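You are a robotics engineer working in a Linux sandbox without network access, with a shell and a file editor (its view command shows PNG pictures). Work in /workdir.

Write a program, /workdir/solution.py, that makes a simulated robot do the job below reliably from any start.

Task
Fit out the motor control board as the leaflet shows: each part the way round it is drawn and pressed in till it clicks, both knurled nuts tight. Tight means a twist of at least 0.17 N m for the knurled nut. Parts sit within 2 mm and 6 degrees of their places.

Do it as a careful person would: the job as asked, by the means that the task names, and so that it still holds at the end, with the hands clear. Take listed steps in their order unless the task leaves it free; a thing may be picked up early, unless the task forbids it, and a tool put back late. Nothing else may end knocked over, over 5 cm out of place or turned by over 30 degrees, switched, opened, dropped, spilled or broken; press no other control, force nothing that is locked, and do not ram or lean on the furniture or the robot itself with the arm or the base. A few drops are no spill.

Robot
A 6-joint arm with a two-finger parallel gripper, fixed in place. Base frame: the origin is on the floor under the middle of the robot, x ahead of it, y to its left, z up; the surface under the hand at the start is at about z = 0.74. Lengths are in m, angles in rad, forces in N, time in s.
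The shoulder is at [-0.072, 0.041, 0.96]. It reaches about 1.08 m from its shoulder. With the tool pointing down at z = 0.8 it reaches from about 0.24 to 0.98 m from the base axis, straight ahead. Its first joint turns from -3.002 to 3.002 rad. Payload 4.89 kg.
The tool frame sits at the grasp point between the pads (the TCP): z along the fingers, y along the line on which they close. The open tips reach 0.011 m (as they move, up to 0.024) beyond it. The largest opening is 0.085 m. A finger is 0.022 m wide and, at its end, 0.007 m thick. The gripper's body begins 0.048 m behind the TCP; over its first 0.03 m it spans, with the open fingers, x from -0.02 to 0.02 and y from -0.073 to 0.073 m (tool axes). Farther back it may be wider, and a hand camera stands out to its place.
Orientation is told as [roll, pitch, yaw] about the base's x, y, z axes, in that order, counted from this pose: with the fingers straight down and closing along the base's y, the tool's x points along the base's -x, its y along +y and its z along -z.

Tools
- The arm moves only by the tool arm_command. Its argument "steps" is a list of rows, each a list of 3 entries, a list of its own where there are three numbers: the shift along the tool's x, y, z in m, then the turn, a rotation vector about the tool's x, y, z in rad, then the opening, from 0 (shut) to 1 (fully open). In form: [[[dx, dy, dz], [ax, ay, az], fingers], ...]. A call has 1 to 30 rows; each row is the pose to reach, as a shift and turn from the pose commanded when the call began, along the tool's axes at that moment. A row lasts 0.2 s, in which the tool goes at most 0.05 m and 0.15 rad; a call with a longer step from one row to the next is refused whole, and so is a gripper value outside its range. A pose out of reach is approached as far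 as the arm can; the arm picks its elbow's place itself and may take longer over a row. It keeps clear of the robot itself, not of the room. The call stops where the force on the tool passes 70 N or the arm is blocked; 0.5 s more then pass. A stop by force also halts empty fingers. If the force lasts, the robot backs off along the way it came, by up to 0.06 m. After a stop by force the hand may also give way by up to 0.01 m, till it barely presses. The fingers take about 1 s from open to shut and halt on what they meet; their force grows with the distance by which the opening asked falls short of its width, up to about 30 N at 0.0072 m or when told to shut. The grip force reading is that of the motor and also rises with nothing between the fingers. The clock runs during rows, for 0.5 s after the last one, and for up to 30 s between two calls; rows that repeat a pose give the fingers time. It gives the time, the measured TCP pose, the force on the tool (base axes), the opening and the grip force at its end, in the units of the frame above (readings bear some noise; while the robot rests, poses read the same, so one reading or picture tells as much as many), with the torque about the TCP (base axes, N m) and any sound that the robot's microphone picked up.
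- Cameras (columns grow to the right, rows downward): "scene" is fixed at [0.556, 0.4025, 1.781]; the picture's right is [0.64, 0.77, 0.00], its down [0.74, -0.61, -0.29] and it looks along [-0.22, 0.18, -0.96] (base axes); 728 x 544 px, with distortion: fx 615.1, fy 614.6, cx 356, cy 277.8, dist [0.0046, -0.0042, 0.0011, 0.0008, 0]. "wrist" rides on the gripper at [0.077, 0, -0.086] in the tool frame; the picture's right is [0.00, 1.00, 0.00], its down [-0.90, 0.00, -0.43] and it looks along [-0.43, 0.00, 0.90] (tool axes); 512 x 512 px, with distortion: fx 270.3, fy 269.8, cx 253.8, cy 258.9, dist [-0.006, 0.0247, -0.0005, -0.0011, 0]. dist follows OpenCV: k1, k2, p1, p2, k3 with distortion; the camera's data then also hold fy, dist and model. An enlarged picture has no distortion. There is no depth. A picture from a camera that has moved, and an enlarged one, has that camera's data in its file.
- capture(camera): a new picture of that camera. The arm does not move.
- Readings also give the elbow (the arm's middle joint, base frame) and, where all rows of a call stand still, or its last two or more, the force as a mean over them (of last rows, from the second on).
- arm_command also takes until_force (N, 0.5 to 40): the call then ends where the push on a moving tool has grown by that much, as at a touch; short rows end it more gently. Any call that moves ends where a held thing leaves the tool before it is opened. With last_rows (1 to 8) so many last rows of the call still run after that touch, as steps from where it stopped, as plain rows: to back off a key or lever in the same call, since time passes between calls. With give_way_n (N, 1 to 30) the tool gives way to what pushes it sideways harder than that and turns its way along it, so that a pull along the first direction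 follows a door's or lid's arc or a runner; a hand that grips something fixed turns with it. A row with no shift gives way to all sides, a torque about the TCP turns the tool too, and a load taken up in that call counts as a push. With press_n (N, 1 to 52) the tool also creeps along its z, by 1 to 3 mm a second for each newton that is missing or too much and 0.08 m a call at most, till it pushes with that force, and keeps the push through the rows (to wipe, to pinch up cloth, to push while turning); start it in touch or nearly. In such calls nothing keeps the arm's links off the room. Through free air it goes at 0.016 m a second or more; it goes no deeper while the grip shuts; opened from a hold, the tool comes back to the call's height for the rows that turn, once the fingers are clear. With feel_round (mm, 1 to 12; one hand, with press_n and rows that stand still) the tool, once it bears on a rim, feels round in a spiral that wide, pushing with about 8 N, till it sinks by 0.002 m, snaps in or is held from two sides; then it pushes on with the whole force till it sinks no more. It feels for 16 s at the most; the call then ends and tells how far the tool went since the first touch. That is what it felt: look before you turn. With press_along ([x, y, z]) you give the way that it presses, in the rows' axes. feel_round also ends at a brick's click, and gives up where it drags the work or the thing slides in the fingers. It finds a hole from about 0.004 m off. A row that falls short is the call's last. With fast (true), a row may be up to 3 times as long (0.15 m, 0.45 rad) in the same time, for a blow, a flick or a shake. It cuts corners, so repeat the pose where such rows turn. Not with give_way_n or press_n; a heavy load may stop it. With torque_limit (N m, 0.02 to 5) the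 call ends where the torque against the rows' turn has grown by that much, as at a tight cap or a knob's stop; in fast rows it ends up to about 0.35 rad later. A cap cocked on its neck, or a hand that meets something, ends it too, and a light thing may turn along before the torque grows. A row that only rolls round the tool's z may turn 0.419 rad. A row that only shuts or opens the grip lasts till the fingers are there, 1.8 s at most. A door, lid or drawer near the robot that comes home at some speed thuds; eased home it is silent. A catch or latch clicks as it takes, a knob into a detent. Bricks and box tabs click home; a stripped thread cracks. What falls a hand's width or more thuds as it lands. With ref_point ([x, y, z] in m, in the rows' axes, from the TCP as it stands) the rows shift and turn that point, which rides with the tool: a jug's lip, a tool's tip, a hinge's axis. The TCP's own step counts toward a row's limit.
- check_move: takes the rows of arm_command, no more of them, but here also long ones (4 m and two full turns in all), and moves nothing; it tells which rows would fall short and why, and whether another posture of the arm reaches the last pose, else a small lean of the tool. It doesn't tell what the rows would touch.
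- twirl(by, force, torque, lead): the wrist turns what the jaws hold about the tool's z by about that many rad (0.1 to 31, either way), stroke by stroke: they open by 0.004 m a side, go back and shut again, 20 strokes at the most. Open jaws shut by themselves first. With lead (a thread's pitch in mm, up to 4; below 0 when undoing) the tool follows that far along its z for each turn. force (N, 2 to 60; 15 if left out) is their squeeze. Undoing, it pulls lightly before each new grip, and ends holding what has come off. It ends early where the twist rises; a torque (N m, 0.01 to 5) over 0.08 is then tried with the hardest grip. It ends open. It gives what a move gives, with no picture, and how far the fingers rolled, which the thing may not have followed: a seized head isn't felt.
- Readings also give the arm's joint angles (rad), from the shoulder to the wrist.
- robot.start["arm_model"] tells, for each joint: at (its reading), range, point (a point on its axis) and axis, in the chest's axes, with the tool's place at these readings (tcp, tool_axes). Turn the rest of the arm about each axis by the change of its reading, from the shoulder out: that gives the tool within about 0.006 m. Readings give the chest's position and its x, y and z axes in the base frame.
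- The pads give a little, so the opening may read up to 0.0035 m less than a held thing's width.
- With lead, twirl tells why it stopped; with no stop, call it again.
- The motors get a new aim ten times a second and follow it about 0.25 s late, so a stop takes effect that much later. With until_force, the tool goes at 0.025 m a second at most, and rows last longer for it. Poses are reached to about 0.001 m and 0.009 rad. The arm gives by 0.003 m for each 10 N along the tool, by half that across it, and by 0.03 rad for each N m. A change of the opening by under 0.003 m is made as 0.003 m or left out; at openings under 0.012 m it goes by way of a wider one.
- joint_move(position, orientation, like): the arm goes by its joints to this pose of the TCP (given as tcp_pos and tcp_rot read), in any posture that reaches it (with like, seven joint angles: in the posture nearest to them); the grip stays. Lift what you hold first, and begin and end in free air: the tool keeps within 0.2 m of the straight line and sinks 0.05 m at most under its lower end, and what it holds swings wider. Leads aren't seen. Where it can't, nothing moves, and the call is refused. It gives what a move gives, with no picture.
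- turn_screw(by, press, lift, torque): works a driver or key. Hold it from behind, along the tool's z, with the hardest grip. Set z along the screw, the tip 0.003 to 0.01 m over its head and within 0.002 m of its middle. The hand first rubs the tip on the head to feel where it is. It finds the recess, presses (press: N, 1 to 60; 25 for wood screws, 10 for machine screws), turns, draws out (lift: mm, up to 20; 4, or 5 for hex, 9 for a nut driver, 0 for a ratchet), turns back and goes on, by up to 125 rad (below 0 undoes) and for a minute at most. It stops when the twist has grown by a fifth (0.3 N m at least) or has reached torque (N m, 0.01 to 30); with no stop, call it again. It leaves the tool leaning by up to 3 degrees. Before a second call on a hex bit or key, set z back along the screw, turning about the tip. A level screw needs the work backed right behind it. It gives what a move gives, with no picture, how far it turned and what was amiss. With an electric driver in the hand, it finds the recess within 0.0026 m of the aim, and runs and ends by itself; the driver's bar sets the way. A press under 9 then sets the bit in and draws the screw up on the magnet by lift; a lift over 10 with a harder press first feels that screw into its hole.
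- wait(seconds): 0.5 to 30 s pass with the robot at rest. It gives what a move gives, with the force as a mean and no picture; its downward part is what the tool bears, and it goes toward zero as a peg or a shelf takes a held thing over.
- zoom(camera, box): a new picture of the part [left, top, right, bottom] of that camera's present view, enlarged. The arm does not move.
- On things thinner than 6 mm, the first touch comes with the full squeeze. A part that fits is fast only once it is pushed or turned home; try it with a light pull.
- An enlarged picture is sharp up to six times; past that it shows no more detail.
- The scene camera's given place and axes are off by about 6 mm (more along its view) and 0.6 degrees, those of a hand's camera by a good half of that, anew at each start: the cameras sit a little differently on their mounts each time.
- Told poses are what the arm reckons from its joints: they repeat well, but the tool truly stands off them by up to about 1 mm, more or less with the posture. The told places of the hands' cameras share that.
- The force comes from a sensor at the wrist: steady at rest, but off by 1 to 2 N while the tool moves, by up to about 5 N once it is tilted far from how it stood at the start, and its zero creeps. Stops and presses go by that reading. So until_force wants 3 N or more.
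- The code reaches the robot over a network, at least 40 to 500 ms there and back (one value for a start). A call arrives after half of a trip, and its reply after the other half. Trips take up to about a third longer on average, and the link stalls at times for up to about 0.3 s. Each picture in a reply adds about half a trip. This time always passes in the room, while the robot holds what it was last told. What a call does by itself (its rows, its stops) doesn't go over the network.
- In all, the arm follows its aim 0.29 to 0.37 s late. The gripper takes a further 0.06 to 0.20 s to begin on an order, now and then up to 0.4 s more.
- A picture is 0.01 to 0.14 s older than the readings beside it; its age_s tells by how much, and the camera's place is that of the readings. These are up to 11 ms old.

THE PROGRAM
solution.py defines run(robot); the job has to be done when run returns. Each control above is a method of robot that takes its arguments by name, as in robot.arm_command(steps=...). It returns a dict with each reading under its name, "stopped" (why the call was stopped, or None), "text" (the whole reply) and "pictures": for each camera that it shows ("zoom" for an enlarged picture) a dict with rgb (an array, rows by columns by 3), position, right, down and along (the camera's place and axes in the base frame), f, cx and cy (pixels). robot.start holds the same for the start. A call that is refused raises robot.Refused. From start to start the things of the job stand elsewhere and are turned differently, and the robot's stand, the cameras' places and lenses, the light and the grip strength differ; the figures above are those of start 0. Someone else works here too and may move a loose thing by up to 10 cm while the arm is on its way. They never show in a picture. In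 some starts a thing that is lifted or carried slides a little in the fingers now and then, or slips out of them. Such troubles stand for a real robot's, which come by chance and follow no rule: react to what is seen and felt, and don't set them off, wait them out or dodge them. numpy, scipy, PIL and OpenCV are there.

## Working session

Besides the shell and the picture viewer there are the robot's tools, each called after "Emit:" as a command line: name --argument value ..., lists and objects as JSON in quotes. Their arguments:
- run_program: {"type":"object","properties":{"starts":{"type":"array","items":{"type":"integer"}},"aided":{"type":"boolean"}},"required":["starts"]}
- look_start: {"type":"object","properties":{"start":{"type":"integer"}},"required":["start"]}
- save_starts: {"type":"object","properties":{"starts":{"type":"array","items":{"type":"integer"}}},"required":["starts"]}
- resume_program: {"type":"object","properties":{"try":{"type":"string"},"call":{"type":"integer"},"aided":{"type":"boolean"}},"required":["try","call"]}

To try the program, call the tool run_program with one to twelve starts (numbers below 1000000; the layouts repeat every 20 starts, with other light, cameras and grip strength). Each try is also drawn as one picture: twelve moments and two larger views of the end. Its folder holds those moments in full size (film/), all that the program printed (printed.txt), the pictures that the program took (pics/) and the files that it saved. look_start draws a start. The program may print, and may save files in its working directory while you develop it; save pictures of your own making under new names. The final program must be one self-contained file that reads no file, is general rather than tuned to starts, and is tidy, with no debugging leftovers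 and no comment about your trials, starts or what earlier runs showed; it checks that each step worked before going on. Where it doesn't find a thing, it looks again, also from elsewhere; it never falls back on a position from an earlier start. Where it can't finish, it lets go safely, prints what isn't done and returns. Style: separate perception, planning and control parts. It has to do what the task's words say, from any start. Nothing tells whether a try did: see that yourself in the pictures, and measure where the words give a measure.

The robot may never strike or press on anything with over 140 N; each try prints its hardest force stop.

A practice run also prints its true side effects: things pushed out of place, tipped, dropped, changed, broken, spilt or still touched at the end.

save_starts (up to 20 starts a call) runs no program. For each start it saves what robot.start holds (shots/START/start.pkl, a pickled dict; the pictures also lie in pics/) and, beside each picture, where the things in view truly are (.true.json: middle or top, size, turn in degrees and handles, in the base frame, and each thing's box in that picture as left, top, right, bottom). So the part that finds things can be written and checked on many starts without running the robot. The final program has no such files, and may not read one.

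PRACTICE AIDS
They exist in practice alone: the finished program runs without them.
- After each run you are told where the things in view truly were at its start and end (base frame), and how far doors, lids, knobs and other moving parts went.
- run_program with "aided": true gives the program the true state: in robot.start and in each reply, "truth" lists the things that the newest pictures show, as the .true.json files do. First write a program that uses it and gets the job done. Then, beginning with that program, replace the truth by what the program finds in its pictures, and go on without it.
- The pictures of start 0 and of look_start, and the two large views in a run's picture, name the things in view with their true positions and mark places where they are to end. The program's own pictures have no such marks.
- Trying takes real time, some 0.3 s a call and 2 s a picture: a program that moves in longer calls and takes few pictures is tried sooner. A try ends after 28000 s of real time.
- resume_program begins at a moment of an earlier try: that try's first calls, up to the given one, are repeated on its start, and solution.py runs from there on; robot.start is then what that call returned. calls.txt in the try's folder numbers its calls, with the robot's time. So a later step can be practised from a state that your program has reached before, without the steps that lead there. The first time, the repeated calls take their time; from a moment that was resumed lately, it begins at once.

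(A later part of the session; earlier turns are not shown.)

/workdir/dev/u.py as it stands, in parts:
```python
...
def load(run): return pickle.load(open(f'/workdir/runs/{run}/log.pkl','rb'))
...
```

Emit:
run_program --starts '[120,121,122,123,124,125,126,127,128,129,130,131]'

```text
start 120: the program ran to its end; ended at 2443 s after 1046 calls; force stops 0; side effects: none; picture: runs/038_start120/film.png
truly, at the start (base frame, m): control board chassis middle [0.315, 0.688, 0.771], turned 0.0 degrees; fan bridge middle [0.622, 0.818, 0.755], turned 108.0 degrees; motor driver middle [-0.011, 0.608, 0.756], turned 118.0 degrees; terminal block middle [0.006, 0.682, 0.754], turned -71.0 degrees; motor driver middle [0.02, 0.601, 0.756], turned -65.0 degrees; terminal block middle [0.12, 0.651, 0.754], turned -159.0 degrees; motor driver middle [0.404, 0.581, 0.751], turned 111.0 degrees; terminal block middle [0.106, 0.725, 0.754], turned -121.0 degrees; motor driver middle [0.196, 0.571, 0.751], turned 107.0 degrees; terminal block middle [0.237, 0.523, 0.746], turned 107.0 degrees; flat fuse middle [0.68, 0.542, 0.742], turned 66.0 degrees; flat fuse middle [0.445, 0.591, 0.75], turned 129.0 degrees; flat fuse middle [0.533, 0.567, 0.742], turned -35.0 degrees; relay middle [0.334, 0.573, 0.753], turned -4.0 degrees; processor card middle [0.025, 0.766, 0.761], turned 0.0 degrees; radio card middle [0.125, 0.765, 0.768], turned 0.0 degrees
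truly, at the end (base frame, m): control board chassis middle [0.315, 0.688, 0.771], turned 0.0 degrees; fan bridge middle [0.295, 0.693, 0.794], turned -180.0 degrees; motor driver middle [0.279, 0.694, 0.767], turned 0.0 degrees; terminal block middle [0.343, 0.732, 0.769], turned 0.0 degrees; terminal block middle [0.279, 0.732, 0.769], turned 0.0 degrees; motor driver middle [0.311, 0.694, 0.767], turned 0.0 degrees; terminal block middle [0.311, 0.732, 0.769], turned 0.0 degrees; motor driver middle [0.343, 0.694, 0.767], turned 0.0 degrees; flat fuse middle [0.393, 0.734, 0.766], turned 0.0 degrees; flat fuse middle [0.393, 0.707, 0.766], turned 0.0 degrees; flat fuse middle [0.393, 0.68, 0.766], turned -180.0 degrees; relay middle [0.387, 0.647, 0.771], turned 0.0 degrees; processor card middle [0.259, 0.65, 0.767], turned 0.0 degrees; radio card middle [0.323, 0.649, 0.775], turned -1.0 degrees; knurled nut middle [0.225, 0.694, 0.797], turned 63.0 degrees; knurled nut middle [0.365, 0.694, 0.797], turned 134.0 degrees
All parts are home and both nuts are tight.

start 121: the program ran to its end; ended at 2440 s after 1101 calls; force stops 0; side effects: none; picture: runs/038_start121/film.png
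truly, at the start (base frame, m): control board chassis middle [0.638, 0.335, 0.771], turned -90.0 degrees; fan bridge middle [0.577, 0.022, 0.756], turned -25.0 degrees; motor driver middle [0.503, 0.66, 0.751], turned -104.0 degrees; terminal block middle [0.546, 0.52, 0.754], turned -101.0 degrees; motor driver middle [0.579, 0.702, 0.754], turned -10.0 degrees; terminal block middle [0.69, 0.557, 0.754], turned -84.0 degrees; motor driver middle [0.609, 0.467, 0.756], turned -66.0 degrees; terminal block middle [0.649, 0.635, 0.754], turned 7.0 degrees; motor driver middle [0.547, 0.592, 0.756], turned -151.0 degrees; terminal block middle [0.44, 0.441, 0.746], turned 54.0 degrees; flat fuse middle [0.617, -0.108, 0.742], turned -97.0 degrees; flat fuse middle [0.529, 0.346, 0.742], turned -101.0 degrees; flat fuse middle [0.836, 0.072, 0.742], turned 127.0 degrees; relay middle [0.51, 0.192, 0.753], turned -29.0 degrees; processor card middle [0.716, 0.626, 0.761], turned -90.0 degrees; radio card middle [0.715, 0.525, 0.768], turned -90.0 degrees
truly, at the end (base frame, m): control board chassis middle [0.638, 0.335, 0.771], turned -90.0 degrees; fan bridge middle [0.643, 0.356, 0.794], turned -90.0 degrees; motor driver middle [0.644, 0.34, 0.767], turned -90.0 degrees; terminal block middle [0.681, 0.371, 0.769], turned -90.0 degrees; motor driver middle [0.643, 0.404, 0.767], turned -90.0 degrees; terminal block middle [0.681, 0.403, 0.769], turned -90.0 degrees; motor driver middle [0.643, 0.371, 0.767], turned -90.0 degrees; terminal block middle [0.682, 0.307, 0.769], turned -90.0 degrees; motor driver middle [0.644, 0.308, 0.767], turned -90.0 degrees; terminal block middle [0.682, 0.339, 0.769], turned -90.0 degrees; flat fuse middle [0.684, 0.258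, 0.766], turned -90.0 degrees; flat fuse middle [0.657, 0.258, 0.766], turned -90.0 degrees; flat fuse middle [0.63, 0.257, 0.766], turned 90.0 degrees; relay middle [0.596, 0.264, 0.771], turned -90.0 degrees; processor card middle [0.599, 0.392, 0.767], turned -90.0 degrees; radio card middle [0.599, 0.328, 0.775], turned -90.0 degrees
Trouble with the motor driver: the part slipped from the fingers.
Trouble with the terminal block: the part slipped from the fingers.
Trouble with the terminal block: the part slipped from the fingers.
All parts are home and both nuts are tight.

start 122: the program ran to its end; ended at 2846 s after 1113 calls; force stops 0; side effects: none; picture: runs/038_start122/film.png
truly, at the start (base frame, m): control board chassis middle [0.638, 0.335, 0.771], turned -90.0 degrees; fan bridge middle [0.777, 0.026, 0.757], turned -15.0 degrees; motor driver middle [0.573, 0.714, 0.75], turned 174.0 degrees; terminal block middle [0.523, 0.484, 0.749], turned 56.0 degrees; motor driver middle [0.507, 0.689, 0.748], turned -133.0 degrees; terminal block middle [0.616, 0.581, 0.754], turned -173.0 degrees; motor driver middle [0.547, 0.576, 0.756], turned 162.0 degrees; terminal block middle [0.699, 0.562, 0.754], turned -15.0 degrees; motor driver middle [0.517, 0.395, 0.751], turned -6.0 degrees; terminal block middle [0.471, 0.555, 0.746], turned -137.0 degrees; flat fuse middle [0.728, 0.197, 0.75], turned 109.0 degrees; flat fuse middle [0.654, 0.205, 0.75], turned 142.0 degrees; flat fuse middle [0.736, 0.125, 0.75], turned -118.0 degrees; relay middle [0.489, 0.215, 0.753], turned -6.0 degrees; processor card middle [0.686, 0.657, 0.756], turned -15.0 degrees; radio card middle [0.715, 0.525, 0.768], turned -90.0 degrees
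truly, at the end (base frame, m): control board chassis middle [0.638, 0.335, 0.771], turned -90.0 degrees; fan bridge middle [0.644, 0.355, 0.794], turned 90.0 degrees; motor driver middle [0.644, 0.307, 0.767], turned -90.0 degrees; terminal block middle [0.682, 0.403, 0.769], turned -90.0 degrees; motor driver middle [0.644, 0.403, 0.767], turned -90.0 degrees; terminal block middle [0.682, 0.339, 0.769], turned -90.0 degrees; motor driver middle [0.644, 0.371, 0.767], turned -90.0 degrees; terminal block middle [0.682, 0.307, 0.769], turned -90.0 degrees; motor driver middle [0.644, 0.339, 0.767], turned -90.0 degrees; terminal block middle [0.682, 0.371, 0.769], turned -90.0 degrees; flat fuse middle [0.684, 0.257, 0.766], turned -90.0 degrees; flat fuse middle [0.657, 0.257, 0.766], turned -90.0 degrees; flat fuse middle [0.63, 0.257, 0.766], turned 90.0 degrees; relay middle [0.597, 0.263, 0.771], turned -90.0 degrees; processor card middle [0.6, 0.392, 0.767], turned -90.0 degrees; radio card middle [0.599, 0.327, 0.776], turned -90.0 degrees
All parts are home and both nuts are tight.

start 123: the program ran to its end; ended at 2753 s after 1202 calls; force stops 0; side effects: none; picture: runs/038_start123/film.png
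truly, at the start (base frame, m): control board chassis middle [0.738, 0.235, 0.771], turned -90.0 degrees; fan bridge middle [0.655, -0.11, 0.756], turned -178.0 degrees; motor driver middle [0.627, 0.561, 0.751], turned -179.0 degrees; terminal block middle [0.572, 0.318, 0.746], turned 154.0 degrees; motor driver middle [0.694, 0.617, 0.75], turned 155.0 degrees; terminal block middle [0.726, 0.515, 0.754], turned -23.0 degrees; motor driver middle [0.652, 0.49, 0.756], turned 90.0 degrees; terminal block middle [0.775, 0.43, 0.754], turned 160.0 degrees; motor driver middle [0.626, 0.275, 0.751], turned -146.0 degrees; terminal block middle [0.63, 0.204, 0.746], turned 157.0 degrees; flat fuse middle [0.883, -0.043, 0.742], turned -45.0 degrees; flat fuse middle [0.644, 0.33, 0.742], turned -148.0 degrees; flat fuse middle [0.797, -0.164, 0.742], turned -6.0 degrees; relay middle [0.621, 0.031, 0.755], turned -71.0 degrees; processor card middle [0.604, 0.456, 0.749], turned -105.0 degrees; radio card middle [0.815, 0.425, 0.768], turned -90.0 degrees
truly, at the end (base frame, m): control board chassis middle [0.738, 0.235, 0.771], turned -90.0 degrees; fan bridge middle [0.743, 0.255, 0.794], turned -90.0 degrees; motor driver middle [0.744, 0.239, 0.767], turned -90.0 degrees; terminal block middle [0.782, 0.271, 0.769], turned -90.0 degrees; motor driver middle [0.744, 0.207, 0.767], turned -90.0 degrees; terminal block middle [0.782, 0.239, 0.769], turned -90.0 degrees; motor driver middle [0.744, 0.303, 0.767], turned -90.0 degrees; terminal block middle [0.782, 0.207, 0.769], turned -90.0 degrees; motor driver middle [0.744, 0.271, 0.767], turned -90.0 degrees; terminal block middle [0.782, 0.303, 0.769], turned -90.0 degrees; flat fuse middle [0.784, 0.157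, 0.766], turned 90.0 degrees; flat fuse middle [0.757, 0.157, 0.766], turned 90.0 degrees; flat fuse middle [0.73, 0.157, 0.766], turned 90.0 degrees; relay middle [0.696, 0.163, 0.771], turned -90.0 degrees; processor card middle [0.7, 0.291, 0.767], turned -90.0 degrees; radio card middle [0.699, 0.227, 0.775], turned -90.0 degrees
Trouble with the red fuse: the jaws did not close on the part.
All parts are home and both nuts are tight.

start 124: the program ran to its end; ended at 2260 s after 1043 calls; force stops 0; side effects: none; picture: runs/038_start124/film.png
truly, at the start (base frame, m): control board chassis middle [0.749, 0.274, 0.771], turned 4.0 degrees; fan bridge middle [0.834, -0.084, 0.755], turned -150.0 degrees; motor driver middle [0.647, 0.635, 0.751], turned -30.0 degrees; terminal block middle [0.618, 0.394, 0.746], turned -124.0 degrees; motor driver middle [0.635, 0.562, 0.751], turned -66.0 degrees; terminal block middle [0.783, 0.583, 0.754], turned 145.0 degrees; motor driver middle [0.704, 0.376, 0.748], turned 83.0 degrees; terminal block middle [0.832, 0.544, 0.754], turned -32.0 degrees; motor driver middle [0.706, 0.519, 0.756], turned 109.0 degrees; terminal block middle [0.829, 0.432, 0.754], turned 8.0 degrees; flat fuse middle [0.653, 0.075, 0.742], turned 68.0 degrees; flat fuse middle [0.683, 0.122, 0.746], turned -90.0 degrees; flat fuse middle [0.718, -0.056, 0.75], turned 75.0 degrees; relay middle [0.861, 0.107, 0.761], turned 54.0 degrees; processor card middle [0.866, 0.576, 0.761], turned -90.0 degrees; radio card middle [0.865, 0.475, 0.768], turned -90.0 degrees
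truly, at the end (base frame, m): control board chassis middle [0.749, 0.274, 0.771], turned 4.0 degrees; fan bridge middle [0.728, 0.279, 0.794], turned 4.0 degrees; motor driver middle [0.776, 0.282, 0.767], turned 4.0 degrees; terminal block middle [0.71, 0.315, 0.769], turned 4.0 degrees; motor driver middle [0.744, 0.28, 0.767], turned 4.0 degrees; terminal block middle [0.774, 0.32, 0.769], turned 4.0 degrees; motor driver middle [0.681, 0.275, 0.767], turned 4.0 degrees; terminal block middle [0.742, 0.318, 0.769], turned 4.0 degrees; motor driver middle [0.713, 0.278, 0.767], turned 4.0 degrees; terminal block middle [0.678, 0.313, 0.769], turned 4.0 degrees; flat fuse middle [0.823, 0.326, 0.766], turned 4.0 degrees; flat fuse middle [0.825, 0.299, 0.766], turned 4.0 degrees; flat fuse middle [0.828, 0.272, 0.766], turned -176.0 degrees; relay middle [0.824, 0.239, 0.771], turned 4.0 degrees; processor card middle [0.695, 0.232, 0.768], turned 3.0 degrees; radio card middle [0.759, 0.236, 0.775], turned 4.0 degrees
Trouble with the yellow fuse: the part does not lie as it did.
All parts are home and both nuts are tight.

start 125: the program ran to its end; ended at 2462 s after 1084 calls; force stops 0; side effects: none; picture: runs/038_start125/film.png
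truly, at the start (base frame, m): control board chassis middle [0.674, 0.299, 0.771], turned -45.0 degrees; fan bridge middle [0.901, 0.18, 0.763], turned -45.0 degrees; motor driver middle [0.357, 0.543, 0.75], turned -148.0 degrees; terminal block middle [0.474, 0.57, 0.754], turned -131.0 degrees; motor driver middle [0.405, 0.456, 0.756], turned -34.0 degrees; terminal block middle [0.51, 0.521, 0.754], turned -49.0 degrees; motor driver middle [0.604, 0.439, 0.756], turned 127.0 degrees; terminal block middle [0.511, 0.413, 0.754], turned 159.0 degrees; motor driver middle [0.475, 0.335, 0.751], turned 72.0 degrees; terminal block middle [0.598, 0.226, 0.746], turned 29.0 degrees; flat fuse middle [0.973, 0.197, 0.742], turned -80.0 degrees; flat fuse middle [0.735, 0.199, 0.75], turned -119.0 degrees; flat fuse middle [1.014, 0.212, 0.742], turned -38.0 degrees; relay middle [0.795, 0.185, 0.765], turned 45.0 degrees; processor card middle [0.56, 0.522, 0.756], turned 124.0 degrees; radio card middle [0.594, 0.488, 0.768], turned -45.0 degrees
truly, at the end (base frame, m): control board chassis middle [0.674, 0.299, 0.771], turned -45.0 degrees; fan bridge middle [0.664, 0.317, 0.794], turned 135.0 degrees; motor driver middle [0.698, 0.284, 0.767], turned -45.0 degrees; terminal block middle [0.724, 0.311, 0.769], turned -45.0 degrees; motor driver middle [0.652, 0.329, 0.767], turned -45.0 degrees; terminal block middle [0.702, 0.333, 0.769], turned -45.0 degrees; motor driver middle [0.675, 0.306, 0.767], turned -45.0 degrees; terminal block middle [0.679, 0.356, 0.769], turned -44.0 degrees; flat fuse middle [0.761, 0.277, 0.766], turned 135.0 degrees; flat fuse middle [0.742, 0.258, 0.766], turned 135.0 degrees; flat fuse middle [0.723, 0.239, 0.766],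 turned 135.0 degrees; relay middle [0.696, 0.219, 0.772], turned -45.0 degrees; processor card middle [0.607, 0.312, 0.767], turned -45.0 degrees; radio card middle [0.652, 0.266, 0.775], turned -45.0 degrees; knurled nut middle [0.614, 0.367, 0.797], turned 138.0 degrees; knurled nut middle [0.713, 0.268, 0.797], turned 51.0 degrees
All parts are home and both nuts are tight.

start 126: the program ran to its end; ended at 6006 s after 2661 calls; force stops 0; side effects: none; picture: runs/038_start126/film.png
truly, at the start (base frame, m): control board chassis middle [0.638, 0.435, 0.771], turned -90.0 degrees; fan bridge middle [0.757, 0.121, 0.758], turned -31.0 degrees; motor driver middle [0.512, 0.743, 0.751], turned 86.0 degrees; terminal block middle [0.518, 0.688, 0.75], turned 121.0 degrees; motor driver middle [0.494, 0.701, 0.751], turned -8.0 degrees; terminal block middle [0.686, 0.678, 0.754], turned 65.0 degrees; motor driver middle [0.516, 0.438, 0.751], turned -97.0 degrees; terminal block middle [0.638, 0.632, 0.754], turned -120.0 degrees; motor driver middle [0.57, 0.685, 0.756], turned -131.0 degrees; terminal block middle [0.717, 0.574, 0.754], turned 122.0 degrees; flat fuse middle [0.489, 0.112, 0.742], turned 113.0 degrees; flat fuse middle [0.525, 0.268, 0.742], turned 171.0 degrees; flat fuse middle [0.56, 0.237, 0.75], turned -160.0 degrees; relay middle [0.534, 0.329, 0.753], turned -65.0 degrees; processor card middle [0.522, 0.522, 0.749], turned 52.0 degrees; radio card middle [0.715, 0.625, 0.768], turned -90.0 degrees
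truly, at the end (base frame, m): control board chassis middle [0.638, 0.433, 0.771], turned -89.0 degrees; fan bridge middle [0.644, 0.453, 0.794], turned 91.0 degrees; motor driver middle [0.644, 0.502, 0.767], turned -89.0 degrees; terminal block middle [0.682, 0.47, 0.769], turned -89.0 degrees; motor driver middle [0.644, 0.405, 0.767], turned -89.0 degrees; terminal block middle [0.682, 0.406, 0.769], turned -90.0 degrees; motor driver middle [0.644, 0.438, 0.767], turned -89.0 degrees; terminal block middle [0.682, 0.502, 0.769], turned -90.0 degrees; motor driver middle [0.644, 0.469, 0.767], turned -90.0 degrees; terminal block middle [0.682, 0.438, 0.769], turned -89.0 degrees; flat fuse middle [0.685, 0.356, 0.766], turned 91.0 degrees; flat fuse middle [0.658, 0.356, 0.766], turned -89.0 degrees; flat fuse middle [0.631, 0.355, 0.766], turned 91.0 degrees; relay middle [0.598, 0.361, 0.771], turned -89.0 degrees; processor card middle [0.6, 0.49, 0.767], turned -90.0 degrees; radio card middle [0.599, 0.425, 0.774], turned -89.0 degrees
ngers.
Trouble with the knurled nut: the part does not lie as it did.
Trouble with the knurled nut: the part does not lie as it did.
Trouble with the knurled nut: the part does not lie as it did.
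Trouble with the knurled nut: the part does not lie as it did.
Trouble with the knurled nut: the part does not lie as it did.
Trouble with the knurled nut: the knurled nut is not home.
Trouble with the knurled nut: the jaws did not close on the part.
Trouble with the knurled nut: the part slipped from the fingers.
Trouble with the knurled nut: the part has shifted.
Trouble with the knurled nut: the jaws did not close on the part.
Trouble with the knurled nut: the jaws did not close on the part.
Trouble with the knurled nut: the part slipped from the fingers.
Trouble with the knurled nut: the part has shifted.
Trouble with the knurled nut: the jaws did not close on the part.
Trouble with the knurled nut: the part slipped from the fingers.
Trouble with the knurled nut: there is no way to take the knurled nut.
Trouble with the knurled nut: there is no way to take the knurled nut.
Trouble with the knurled nut: there is no way to take the knurled nut.
Trouble with the knurled nut: there is no way to take the knurled nut.
Trouble with the knurled nut: there is no way to take the knurled nut.
Trouble with the knurled nut: there is no way to take the knurled nut.
Trouble with the knurled nut: there is no way to take the knurled nut.
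Trouble with the knurled nut: there is no way to take the knurled nut.
Trouble with the knurled nut: there is no way to take the knurled nut.
Trouble with the knurled nut: there is no way to take the knurled nut.
Trouble with the knurled nut: there is no way to take the knurled nut.
Trouble with the knurled nut: there is no way to take the knurled nut.
Trouble with the knurled nut: there is no way to take the knurled nut.
Trouble with the knurled nut: there is no way to take the knurled nut.
Trouble with the knurled nut: there is no way to take the knurled nut.
Trouble with the knurled nut: there is no way to take the knurled nut.
Trouble with the knurled nut: there is no way to take the knurled nut.
Trouble with the knurled nut: there is no way to take the knurled nut.
Trouble with the knurled nut: there is no way to take the knurled nut.
Trouble with the knurled nut: there is no way to take the knurled nut.
Trouble with the knurled nut: there is no way to take the knurled nut.
Stopped, since the work takes too long.
Not fitted: knurled nut.

start 127: the program ran to its end; ended at 3031 s after 1221 calls; force stops 0; side effects: none; picture: runs/038_start127/film.png
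truly, at the start (base frame, m): control board chassis middle [0.798, -0.018, 0.771], turned -89.0 degrees; fan bridge middle [0.813, -0.464, 0.752], turned 31.0 degrees; motor driver middle [0.626, 0.303, 0.751], turned -132.0 degrees; terminal block middle [0.802, 0.314, 0.762], turned -90.0 degrees; motor driver middle [0.71, 0.359, 0.751], turned 56.0 degrees; terminal block middle [0.751, 0.238, 0.754], turned 89.0 degrees; motor driver middle [0.769, 0.333, 0.756], turned 124.0 degrees; terminal block middle [0.782, 0.258, 0.754], turned 80.0 degrees; motor driver middle [0.619, 0.096, 0.751], turned -146.0 degrees; terminal block middle [0.621, 0.162, 0.746], turned 42.0 degrees; flat fuse middle [0.933, -0.377, 0.742], turned 91.0 degrees; flat fuse middle [0.702, -0.191, 0.75], turned -32.0 degrees; flat fuse middle [0.688, -0.321, 0.75], turned 31.0 degrees; relay middle [0.639, -0.196, 0.753], turned 48.0 degrees; processor card middle [0.85, 0.312, 0.756], turned 96.0 degrees; radio card middle [0.865, 0.175, 0.768], turned -90.0 degrees
truly, at the end (base frame, m): control board chassis middle [0.798, -0.019, 0.771], turned -89.0 degrees; fan bridge middle [0.803, 0.002, 0.794], turned 91.0 degrees; motor driver middle [0.804, -0.014, 0.767], turned -89.0 degrees; terminal block middle [0.841, 0.05, 0.769], turned -89.0 degrees; motor driver middle [0.804, -0.046, 0.767], turned -89.0 degrees; terminal block middle [0.842, -0.014, 0.769], turned -89.0 degrees; motor driver middle [0.803, 0.049, 0.767], turned -89.0 degrees; terminal block middle [0.842, -0.046, 0.769], turned -89.0 degrees; motor driver middle [0.803, 0.017, 0.767], turned -89.0 degrees; terminal block middle [0.841, 0.018, 0.769], turned -89.0 degrees; flat fuse middle [0.845, -0.096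, 0.766], turned -89.0 degrees; flat fuse middle [0.818, -0.097, 0.766], turned -89.0 degrees; flat fuse middle [0.791, -0.097, 0.766], turned 91.0 degrees; relay middle [0.758, -0.091, 0.772], turned -89.0 degrees; processor card middle [0.759, 0.037, 0.768], turned -90.0 degrees; radio card middle [0.759, -0.027, 0.775], turned -90.0 degrees
Trouble with the blue fuse: the part does not sit in the jaws as it should.
Trouble with the blue fuse: the part does not sit in the jaws as it should.
Trouble with the blue fuse: the part has shifted.
All parts are home and both nuts are tight.

start 128: the program ran to its end; ended at 2330 s after 1056 calls; force stops 0; side effects: none; picture: runs/038_start128/film.png
truly, at the start (base frame, m): control board chassis middle [0.651, 0.297, 0.771], turned 53.0 degrees; fan bridge middle [0.901, 0.18, 0.763], turned -45.0 degrees; motor driver middle [0.413, 0.427, 0.756], turned -141.0 degrees; terminal block middle [0.465, 0.392, 0.754], turned -134.0 degrees; motor driver middle [0.331, 0.436, 0.748], turned -32.0 degrees; terminal block middle [0.487, 0.469, 0.754], turned -147.0 degrees; motor driver middle [0.465, 0.289, 0.751], turned -38.0 degrees; terminal block middle [0.561, 0.466, 0.754], turned 78.0 degrees; motor driver middle [0.621, 0.443, 0.756], turned 51.0 degrees; terminal block middle [0.422, 0.319, 0.746], turned 86.0 degrees; flat fuse middle [0.907, -0.057, 0.742], turned -129.0 degrees; flat fuse middle [0.682, 0.095, 0.742], turned 139.0 degrees; flat fuse middle [0.981, 0.261, 0.742], turned 59.0 degrees; relay middle [0.714, 0.19, 0.753], turned -37.0 degrees; processor card middle [0.472, 0.579, 0.756], turned 34.0 degrees; radio card middle [0.591, 0.488, 0.768], turned -44.0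 degrees
truly, at the end (base frame, m): control board chassis middle [0.65, 0.297, 0.771], turned 53.0 degrees; fan bridge middle [0.633, 0.284, 0.794], turned 53.0 degrees; motor driver middle [0.643, 0.297, 0.767], turned 53.0 degrees; terminal block middle [0.612, 0.32, 0.769], turned 53.0 degrees; motor driver middle [0.604, 0.246, 0.767], turned 53.0 degrees; terminal block middle [0.593, 0.295, 0.769], turned 53.0 degrees; motor driver middle [0.662, 0.323, 0.767], turned 53.0 degrees; terminal block middle [0.631, 0.346, 0.769], turned 53.0 degrees; motor driver middle [0.623, 0.272, 0.767], turned 53.0 degrees; terminal block middle [0.574, 0.269, 0.769], turned 54.0 degrees; flat fuse middle [0.66, 0.387, 0.766], turned -127.0 degrees; flat fuse middle [0.681, 0.371, 0.766], turned 53.0 degrees; flat fuse middle [0.703, 0.354, 0.766], turned -127.0 degrees; relay middle [0.726, 0.33, 0.772], turned 53.0 degrees; processor card middle [0.646, 0.229, 0.768], turned 53.0 degrees; radio card middle [0.686, 0.28, 0.775], turned 53.0 degrees
Trouble with the red fuse: the jaws did not close on the part.
Trouble with the red fuse: the part slipped from the fingers.
All parts are home and both nuts are tight.

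start 129: the program ran to its end; ended at 2919 s after 1357 calls; force stops 0; side effects: none; picture: runs/038_start129/film.png
truly, at the start (base frame, m): control board chassis middle [0.639, 0.334, 0.771], turned -45.0 degrees; fan bridge middle [0.954, 0.206, 0.755], turned -131.0 degrees; motor driver middle [0.323, 0.444, 0.751], turned 44.0 degrees; terminal block middle [0.407, 0.434, 0.754], turned 77.0 degrees; motor driver middle [0.336, 0.428, 0.751], turned -140.0 degrees; terminal block middle [0.401, 0.526, 0.754], turned -38.0 degrees; motor driver middle [0.491, 0.436, 0.756], turned -111.0 degrees; terminal block middle [0.495, 0.498, 0.762], turned 45.0 degrees; motor driver middle [0.575, 0.462, 0.756], turned 82.0 degrees; terminal block middle [0.519, 0.288, 0.746], turned 89.0 degrees; flat fuse middle [0.968, 0.347, 0.742], turned -54.0 degrees; flat fuse middle [0.576, 0.247, 0.742], turned -29.0 degrees; flat fuse middle [0.735, 0.144, 0.75], turned -15.0 degrees; relay middle [0.76, 0.22, 0.765], turned 45.0 degrees; processor card middle [0.488, 0.595, 0.761], turned -45.0 degrees; radio card middle [0.559, 0.523, 0.768], turned -45.0 degrees
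truly, at the end (base frame, m): control board chassis middle [0.638, 0.335, 0.771], turned -45.0 degrees; fan bridge middle [0.954, 0.206, 0.755], turned -131.0 degrees; motor driver middle [0.64, 0.341, 0.767], turned -45.0 degrees; terminal block middle [0.644, 0.391, 0.769], turned -45.0 degrees; motor driver middle [0.662, 0.319, 0.767], turned -45.0 degrees; terminal block middle [0.689, 0.346, 0.769], turned -45.0 degrees; motor driver middle [0.594, 0.387, 0.767], turned -45.0 degrees; terminal block middle [0.621, 0.414, 0.769], turned -45.0 degrees; motor driver middle [0.617, 0.364, 0.767], turned -45.0 degrees; terminal block middle [0.667, 0.369, 0.769], turned -45.0 degrees; flat fuse middle [0.971, 0.387, 0.742], turned -130.0 degrees; flat fuse middle [0.707, 0.293, 0.766], turned -45.0 degrees; flat fuse middle [0.688, 0.274, 0.766], turned 135.0 degrees; relay middle [0.66, 0.255, 0.772], turned -45.0 degrees; processor card middle [0.572, 0.347, 0.768], turned -45.0 degrees; radio card middle [0.617, 0.301, 0.775], turned -45.0 degrees
re is no way to take the red fuse.
Trouble with the red fuse: there is no way to take the red fuse.
Trouble with the red fuse: there is no way to take the red fuse.
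Trouble with the red fuse: there is no way to take the red fuse.
Trouble with the red fuse: there is no way to take the red fuse.
Trouble with the red fuse: there is no way to take the red fuse.
Trouble with the red fuse: there is no way to take the red fuse.
Trouble with the red fuse: there is no way to take the red fuse.
Trouble with the red fuse: there is no way to take the red fuse.
Trouble with the red fuse: there is no way to take the red fuse.
Trouble with the red fuse: there is no way to take the red fuse.
Trouble with the red fuse: there is no way to take the red fuse.
Trouble with the red fuse: there is no way to take the red fuse.
Trouble with the red fuse: there is no way to take the red fuse.
Trouble with the red fuse: there is no way to take the red fuse.
Trouble with the red fuse: there is no way to take the red fuse.
Trouble with the red fuse: there is no way to take the red fuse.
Trouble with the red fuse: there is no way to take the red fuse.
Trouble with the red fuse: there is no way to take the red fuse.
Trouble with the red fuse: there is no way to take the red fuse.
Trouble with the red fuse: there is no way to take the red fuse.
Trouble with the red fuse: there is no way to take the red fuse.
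Trouble with the red fuse: there is no way to take the red fuse.
Trouble with the red fuse: there is no way to take the red fuse.
Trouble with the red fuse: there is no way to take the red fuse.
Trouble with the red fuse: there is no way to take the red fuse.
Trouble with the red fuse: there is no way to take the red fuse.
Trouble with the red fuse: there is no way to take the red fuse.
Trouble with the red fuse: there is no way to take the red fuse.
Trouble with the red fuse: there is no way to take the red fuse.
Trouble with the red fuse: there is no way to take the red fuse.
Trouble with the red fuse: there is no way to take the red fuse.
Trouble with the red fuse: there is no way to take the red fuse.
Trouble with the red fuse: there is no way to take the red fuse.
Trouble with the red fuse: there is no way to take the red fuse.
Trouble with the red fuse: there is no way to take the red fuse.
Trouble with the red fuse: there is no way to take the red fuse.
Trouble with the red fuse: there is no way to take the red fuse.
Not fitted: red fuse, fan bridge, knurled nut, knurled nut.

start 130: the program ran to its end; ended at 2653 s after 1118 calls; force stops 0; side effects: none; picture: runs/038_start130/film.png
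truly, at the start (base frame, m): control board chassis middle [0.315, 0.688, 0.771], turned 0.0 degrees; fan bridge middle [0.722, 0.775, 0.756], turned 22.0 degrees; motor driver middle [0.012, 0.629, 0.756], turned -119.0 degrees; terminal block middle [0.161, 0.591, 0.754], turned 41.0 degrees; motor driver middle [0.033, 0.547, 0.751], turned -43.0 degrees; terminal block middle [0.056, 0.688, 0.754], turned -165.0 degrees; motor driver middle [0.14, 0.534, 0.751], turned -23.0 degrees; terminal block middle [0.091, 0.731, 0.754], turned -147.0 degrees; motor driver middle [0.136, 0.67, 0.756], turned 159.0 degrees; terminal block middle [0.46, 0.546, 0.746], turned 156.0 degrees; flat fuse middle [0.607, 0.614, 0.75], turned 173.0 degrees; flat fuse middle [0.41, 0.571, 0.742], turned -162.0 degrees; flat fuse middle [0.512, 0.798, 0.75], turned -11.0 degrees; relay middle [0.356, 0.579, 0.753], turned -50.0 degrees; processor card middle [-0.015, 0.744, 0.756], turned -10.0 degrees; radio card middle [0.125, 0.765, 0.768], turned 0.0 degrees
truly, at the end (base frame, m): control board chassis middle [0.315, 0.688, 0.771], turned 0.0 degrees; fan bridge middle [0.296, 0.693, 0.794], turned 0.0 degrees; motor driver middle [0.279, 0.694, 0.767], turned 0.0 degrees; terminal block middle [0.279, 0.732, 0.769], turned 1.0 degrees; motor driver middle [0.343, 0.694, 0.767], turned 0.0 degrees; terminal block middle [0.343, 0.732, 0.769], turned 0.0 degrees; motor driver middle [0.311, 0.694, 0.767], turned 0.0 degrees; terminal block middle [0.311, 0.732, 0.769], turned 0.0 degrees; motor driver middle [0.247, 0.694, 0.767], turned 0.0 degrees; terminal block middle [0.247, 0.732, 0.769], turned 0.0 degrees; flat fuse middle [0.393, 0.734, 0.766], turned 0.0 degrees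; flat fuse middle [0.393, 0.707, 0.766], turned -180.0 degrees; flat fuse middle [0.393, 0.68, 0.766], turned -180.0 degrees; relay middle [0.388, 0.647, 0.772], turned 0.0 degrees; processor card middle [0.259, 0.65, 0.767], turned 0.0 degrees; radio card middle [0.324, 0.649, 0.775], turned 0.0 degrees
Trouble with the motor driver: the part does not sit in the jaws as it should.
Trouble with the motor driver: the part does not sit in the jaws as it should.
All parts are home and both nuts are tight.

start 131: the program ran to its end; ended at 2263 s after 1071 calls; force stops 0; side effects: none; picture: runs/038_start131/film.png
truly, at the start (base frame, m): control board chassis middle [0.638, -0.215, 0.771], turned -90.0 degrees; fan bridge middle [0.489, -0.557, 0.748], turned 113.0 degrees; motor driver middle [0.5, 0.077, 0.751], turned -139.0 degrees; terminal block middle [0.554, 0.012, 0.754], turned 3.0 degrees; motor driver middle [0.519, 0.17, 0.751], turned 144.0 degrees; terminal block middle [0.652, 0.058, 0.762], turned -90.0 degrees; motor driver middle [0.717, 0.123, 0.756], turned 5.0 degrees; terminal block middle [0.699, 0.015, 0.754], turned -67.0 degrees; motor driver middle [0.489, 0.0, 0.751], turned 178.0 degrees; terminal block middle [0.61, -0.064, 0.754], turned -134.0 degrees; flat fuse middle [0.868, -0.468, 0.742], turned -163.0 degrees; flat fuse middle [0.521, -0.305, 0.742], turned -76.0 degrees; flat fuse middle [0.673, -0.591, 0.75], turned -102.0 degrees; relay middle [0.619, -0.393, 0.761], turned 12.0 degrees; processor card middle [0.716, 0.076, 0.761], turned -90.0 degrees; radio card middle [0.715, -0.025, 0.768], turned -90.0 degrees
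truly, at the end (base frame, m): control board chassis middle [0.638, -0.215, 0.771], turned -90.0 degrees; fan bridge middle [0.643, -0.195, 0.794], turned 90.0 degrees; motor driver middle [0.644, -0.178, 0.767], turned -90.0 degrees; terminal block middle [0.682, -0.242, 0.769], turned -90.0 degrees; motor driver middle [0.644, -0.243, 0.767], turned -90.0 degrees; motor driver middle [0.644, -0.147, 0.767], turned -90.0 degrees; terminal block middle [0.682, -0.178, 0.769], turned -90.0 degrees; motor driver middle [0.644, -0.211, 0.767], turned -90.0 degrees; terminal block middle [0.682, -0.21, 0.769], turned -90.0 degrees; flat fuse middle [0.684, -0.293, 0.766], turned -90.0 degrees; flat fuse middle [0.657, -0.293, 0.766], turned 90.0 degrees; flat fuse middle [0.63, -0.293, 0.766], turned 90.0 degrees; relay middle [0.597, -0.287, 0.771], turned -90.0 degrees; processor card middle [0.6, -0.158, 0.767], turned -90.0 degrees; radio card middle [0.599, -0.222, 0.775], turned -89.0 degrees; knurled nut middle [0.644, -0.265, 0.797], turned 83.0 degrees
Trouble with the terminal block: the fingers met something.
Trouble with the red fuse: the part does not sit in the jaws as it should.
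All parts are home and both nuts are tight.
```

```bash
cd /workdir; cmp solution.py dev/final_v3.py && echo v3; uniq -c runs/038_start126/printed.txt; echo; uniq -c runs/038_start129/printed.txt; ls runs/038_start126/pics | grep zoom.png | sort -n | tail -1;  ls runs/038_start129/pics | grep zoom.png | sort -n | tail -1; python3 - <<'E'
import json,glob,os,numpy as np
num=lambda f:int(os.path.basename(f).split('_')[0])
for f in sorted(glob.glob('/workdir/runs/038_start129/pics/*_zoom.json'),key=num):
    j=json.load(open(f)); p=np.array(j['position']); a=np.array(j['along']); q=p+a*(0.745-p[2])/a[2]
    if 700<num(f)<1000: print(num(f),np.round(q[:2],2).tolist(),end=' | ')
E
```

```text
v3
      4 Trouble with the terminal block: the fingers met something.
      1 Trouble with the red fuse: the part slipped from the fingers.
      1 Trouble with the knurled nut: the part slipped from the fingers.
      5 Trouble with the knurled nut: the part does not lie as it did.
      1 Trouble with the knurled nut: the knurled nut is not home.
      1 Trouble with the knurled nut: the jaws did not close on the part.
      1 Trouble with the knurled nut: the part slipped from the fingers.
      1 Trouble with the knurled nut: the part has shifted.
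      2 Trouble with the knurled nut: the jaws did not close on the part.
      1 Trouble with the knurled nut: the part slipped from the fingers.
      1 Trouble with the knurled nut: the part has shifted.
      1 Trouble with the knurled nut: the jaws did not close on the part.
      1 Trouble with the knurled nut: the part slipped from the fingers.
     21 Trouble with the knurled nut: there is no way to take the knurled nut.
      1 Stopped, since the work takes too long.
      1 Not fitted: knurled nut.

      2 Trouble with the motor driver: the part slipped from the fingers.
      1 Trouble with the radio card: the part slipped from the fingers.
      1 Trouble with the processor card: the part slipped from the fingers.
      1 Trouble with the red fuse: the part slipped from the fingers.
      1 Trouble with the red fuse: the part does not lie as it did.
     38 Trouble with the red fuse: there is no way to take the red fuse.
      1 Not fitted: red fuse, fan bridge, knurled nut, knurled nut.
2746_zoom.png
1426_zoom.png
701 [0.69, 0.34] | 704 [0.55, 0.53] | 706 [0.56, 0.52] | 714 [0.5, 0.61] | 716 [0.53, 0.56] | 718 [0.43, 0.53] | 720 [0.46, 0.57] | 723 [0.56, 0.56] | 725 [0.57, 0.52] | 729 [0.56, 0.54] | 731 [0.6, 0.31] | 734 [0.62, 0.3] | 751 [0.61, 0.31] | 755 [0.5, 0.59] | 757 [0.48, 0.6] | 761 [0.49, 0.59] | 765 [0.6, 0.34] | 767 [0.55, 0.45] | 769 [0.54, 0.41] | 772 [0.45, 0.52] | 775 [0.51, 0.51] | 777 [0.53, 0.49] | 781 [0.52, 0.5] | 783 [0.56, 0.36] | 786 [0.58, 0.34] | 807 [0.57, 0.35] | 810 [0.7, 0.12] | 812 [0.72, 0.11] | 816 [0.73, 0.12] | 818 [0.51, 0.24] | 830 [0.55, 0.18] | 832 [0.54, 0.2] | 839 [0.55, 0.19] | 841 [0.75, 0.34] | 844 [0.69, 0.28] | 864 [0.73, 0.32] | 867 [0.61, 0.3] | 869 [0.59, 0.28] | 875 [0.6, 0.29] | 877 [0.66, 0.24] | 880 [0.7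, 0.29] | 900 [0.67, 0.26] | 903 [0.97, 0.4] | 905 [0.97, 0.38] | 915 [0.97, 0.36] | 920 [0.96, 0.35] | 922 [1.12, 0.35] | 924 [0.98, 0.23] | 926 [0.92, 0.26] | 928 [0.86, 0.28] | 930 [0.94, 0.3] | 932 [0.97, 0.3] | 934 [0.97, 0.3] | 938 [0.87, 0.28] | 940 [1.2, 0.5] | 942 [1.03, 0.35] | 945 [0.88, 0.12] | 947 [0.52, 0.28] | 949 [0.43, 0.58] | 951 [0.28, 0.41] | 953 [0.7, -0.09] | 955 [0.69, 0.43] | 957 [0.9, 0.0] | 959 [0.93, 0.21] | 961 [0.57, 0.14] | 963 [1.21, 0.5] | 965 [1.03, 0.26] | 967 [1.21, 0.51] | 969 [1.03, 0.26] | 971 [1.2, 0.5] | 974 [1.03, 0.35] | 977 [1.04, 0.09] | 979 [1.21, 0.5] | 981 [1.21, 0.5] | 983 [1.21, 0.5] | 985 [1.2, 0.5] | 987 [1.2, 0.5] | 989 [1.03, 0.26] | 991 [0.9, 0.12] | 993 [0.55, 0.26] | 995 [0.45, 0.58] | 997 [0.3, 0.4] | 999 [0.72, -0.09] | 
```

View /workdir/runs/038_start126/film.png

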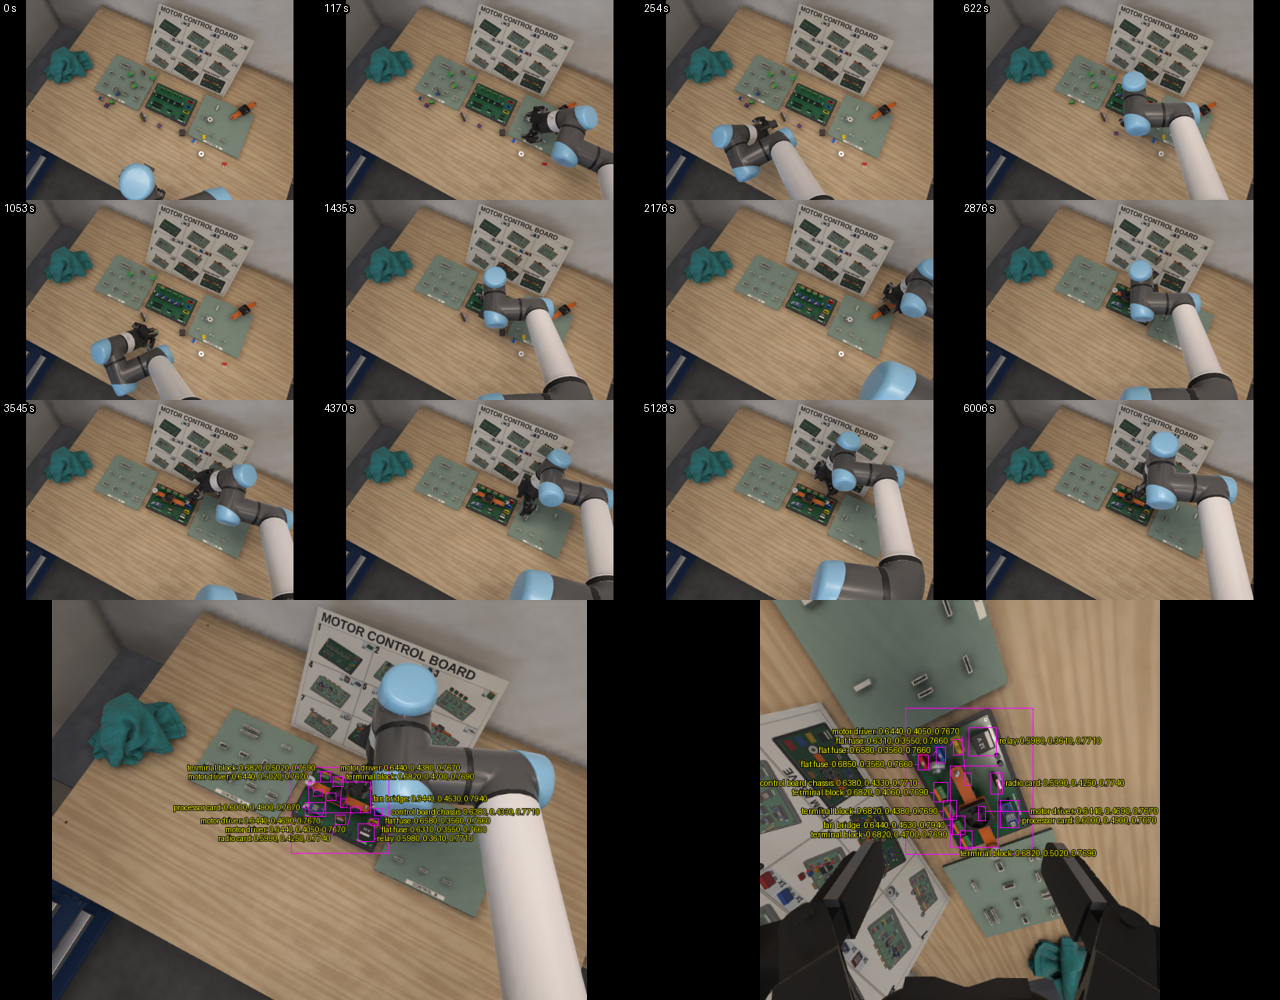

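```bash
cd /workdir/dev; python3 - <<'E'
import glob,cv2,numpy as np
num=lambda x:int(x.split('/')[-1].split('_')[0])
def sheet(run,lo,hi,step,size):
    f=[x for x in sorted(glob.glob(f'/workdir/runs/{run}/pics/*_zoom.png'),key=num) if lo<=num(x)<=hi][::step]
    cols=1600//size
    ims=[cv2.putText(cv2.resize(cv2.imread(x),(size,size),interpolation=cv2.INTER_AREA),str(num(x)),(2,14),0,.5,(0,255,255),1) for x in f]
    ims+=[ims[0]*0]*(-len(ims)%cols)
    return np.vstack([np.hstack(ims[i:i+cols]) for i in range(0,len(ims),cols)])
cv2.imwrite('/tmp/a.png',sheet('038_start126',1130,1800,3,160))
cv2.imwrite('/tmp/b.png',sheet('038_start129',900,990,1,200))
E
```

```text
(no output)
```

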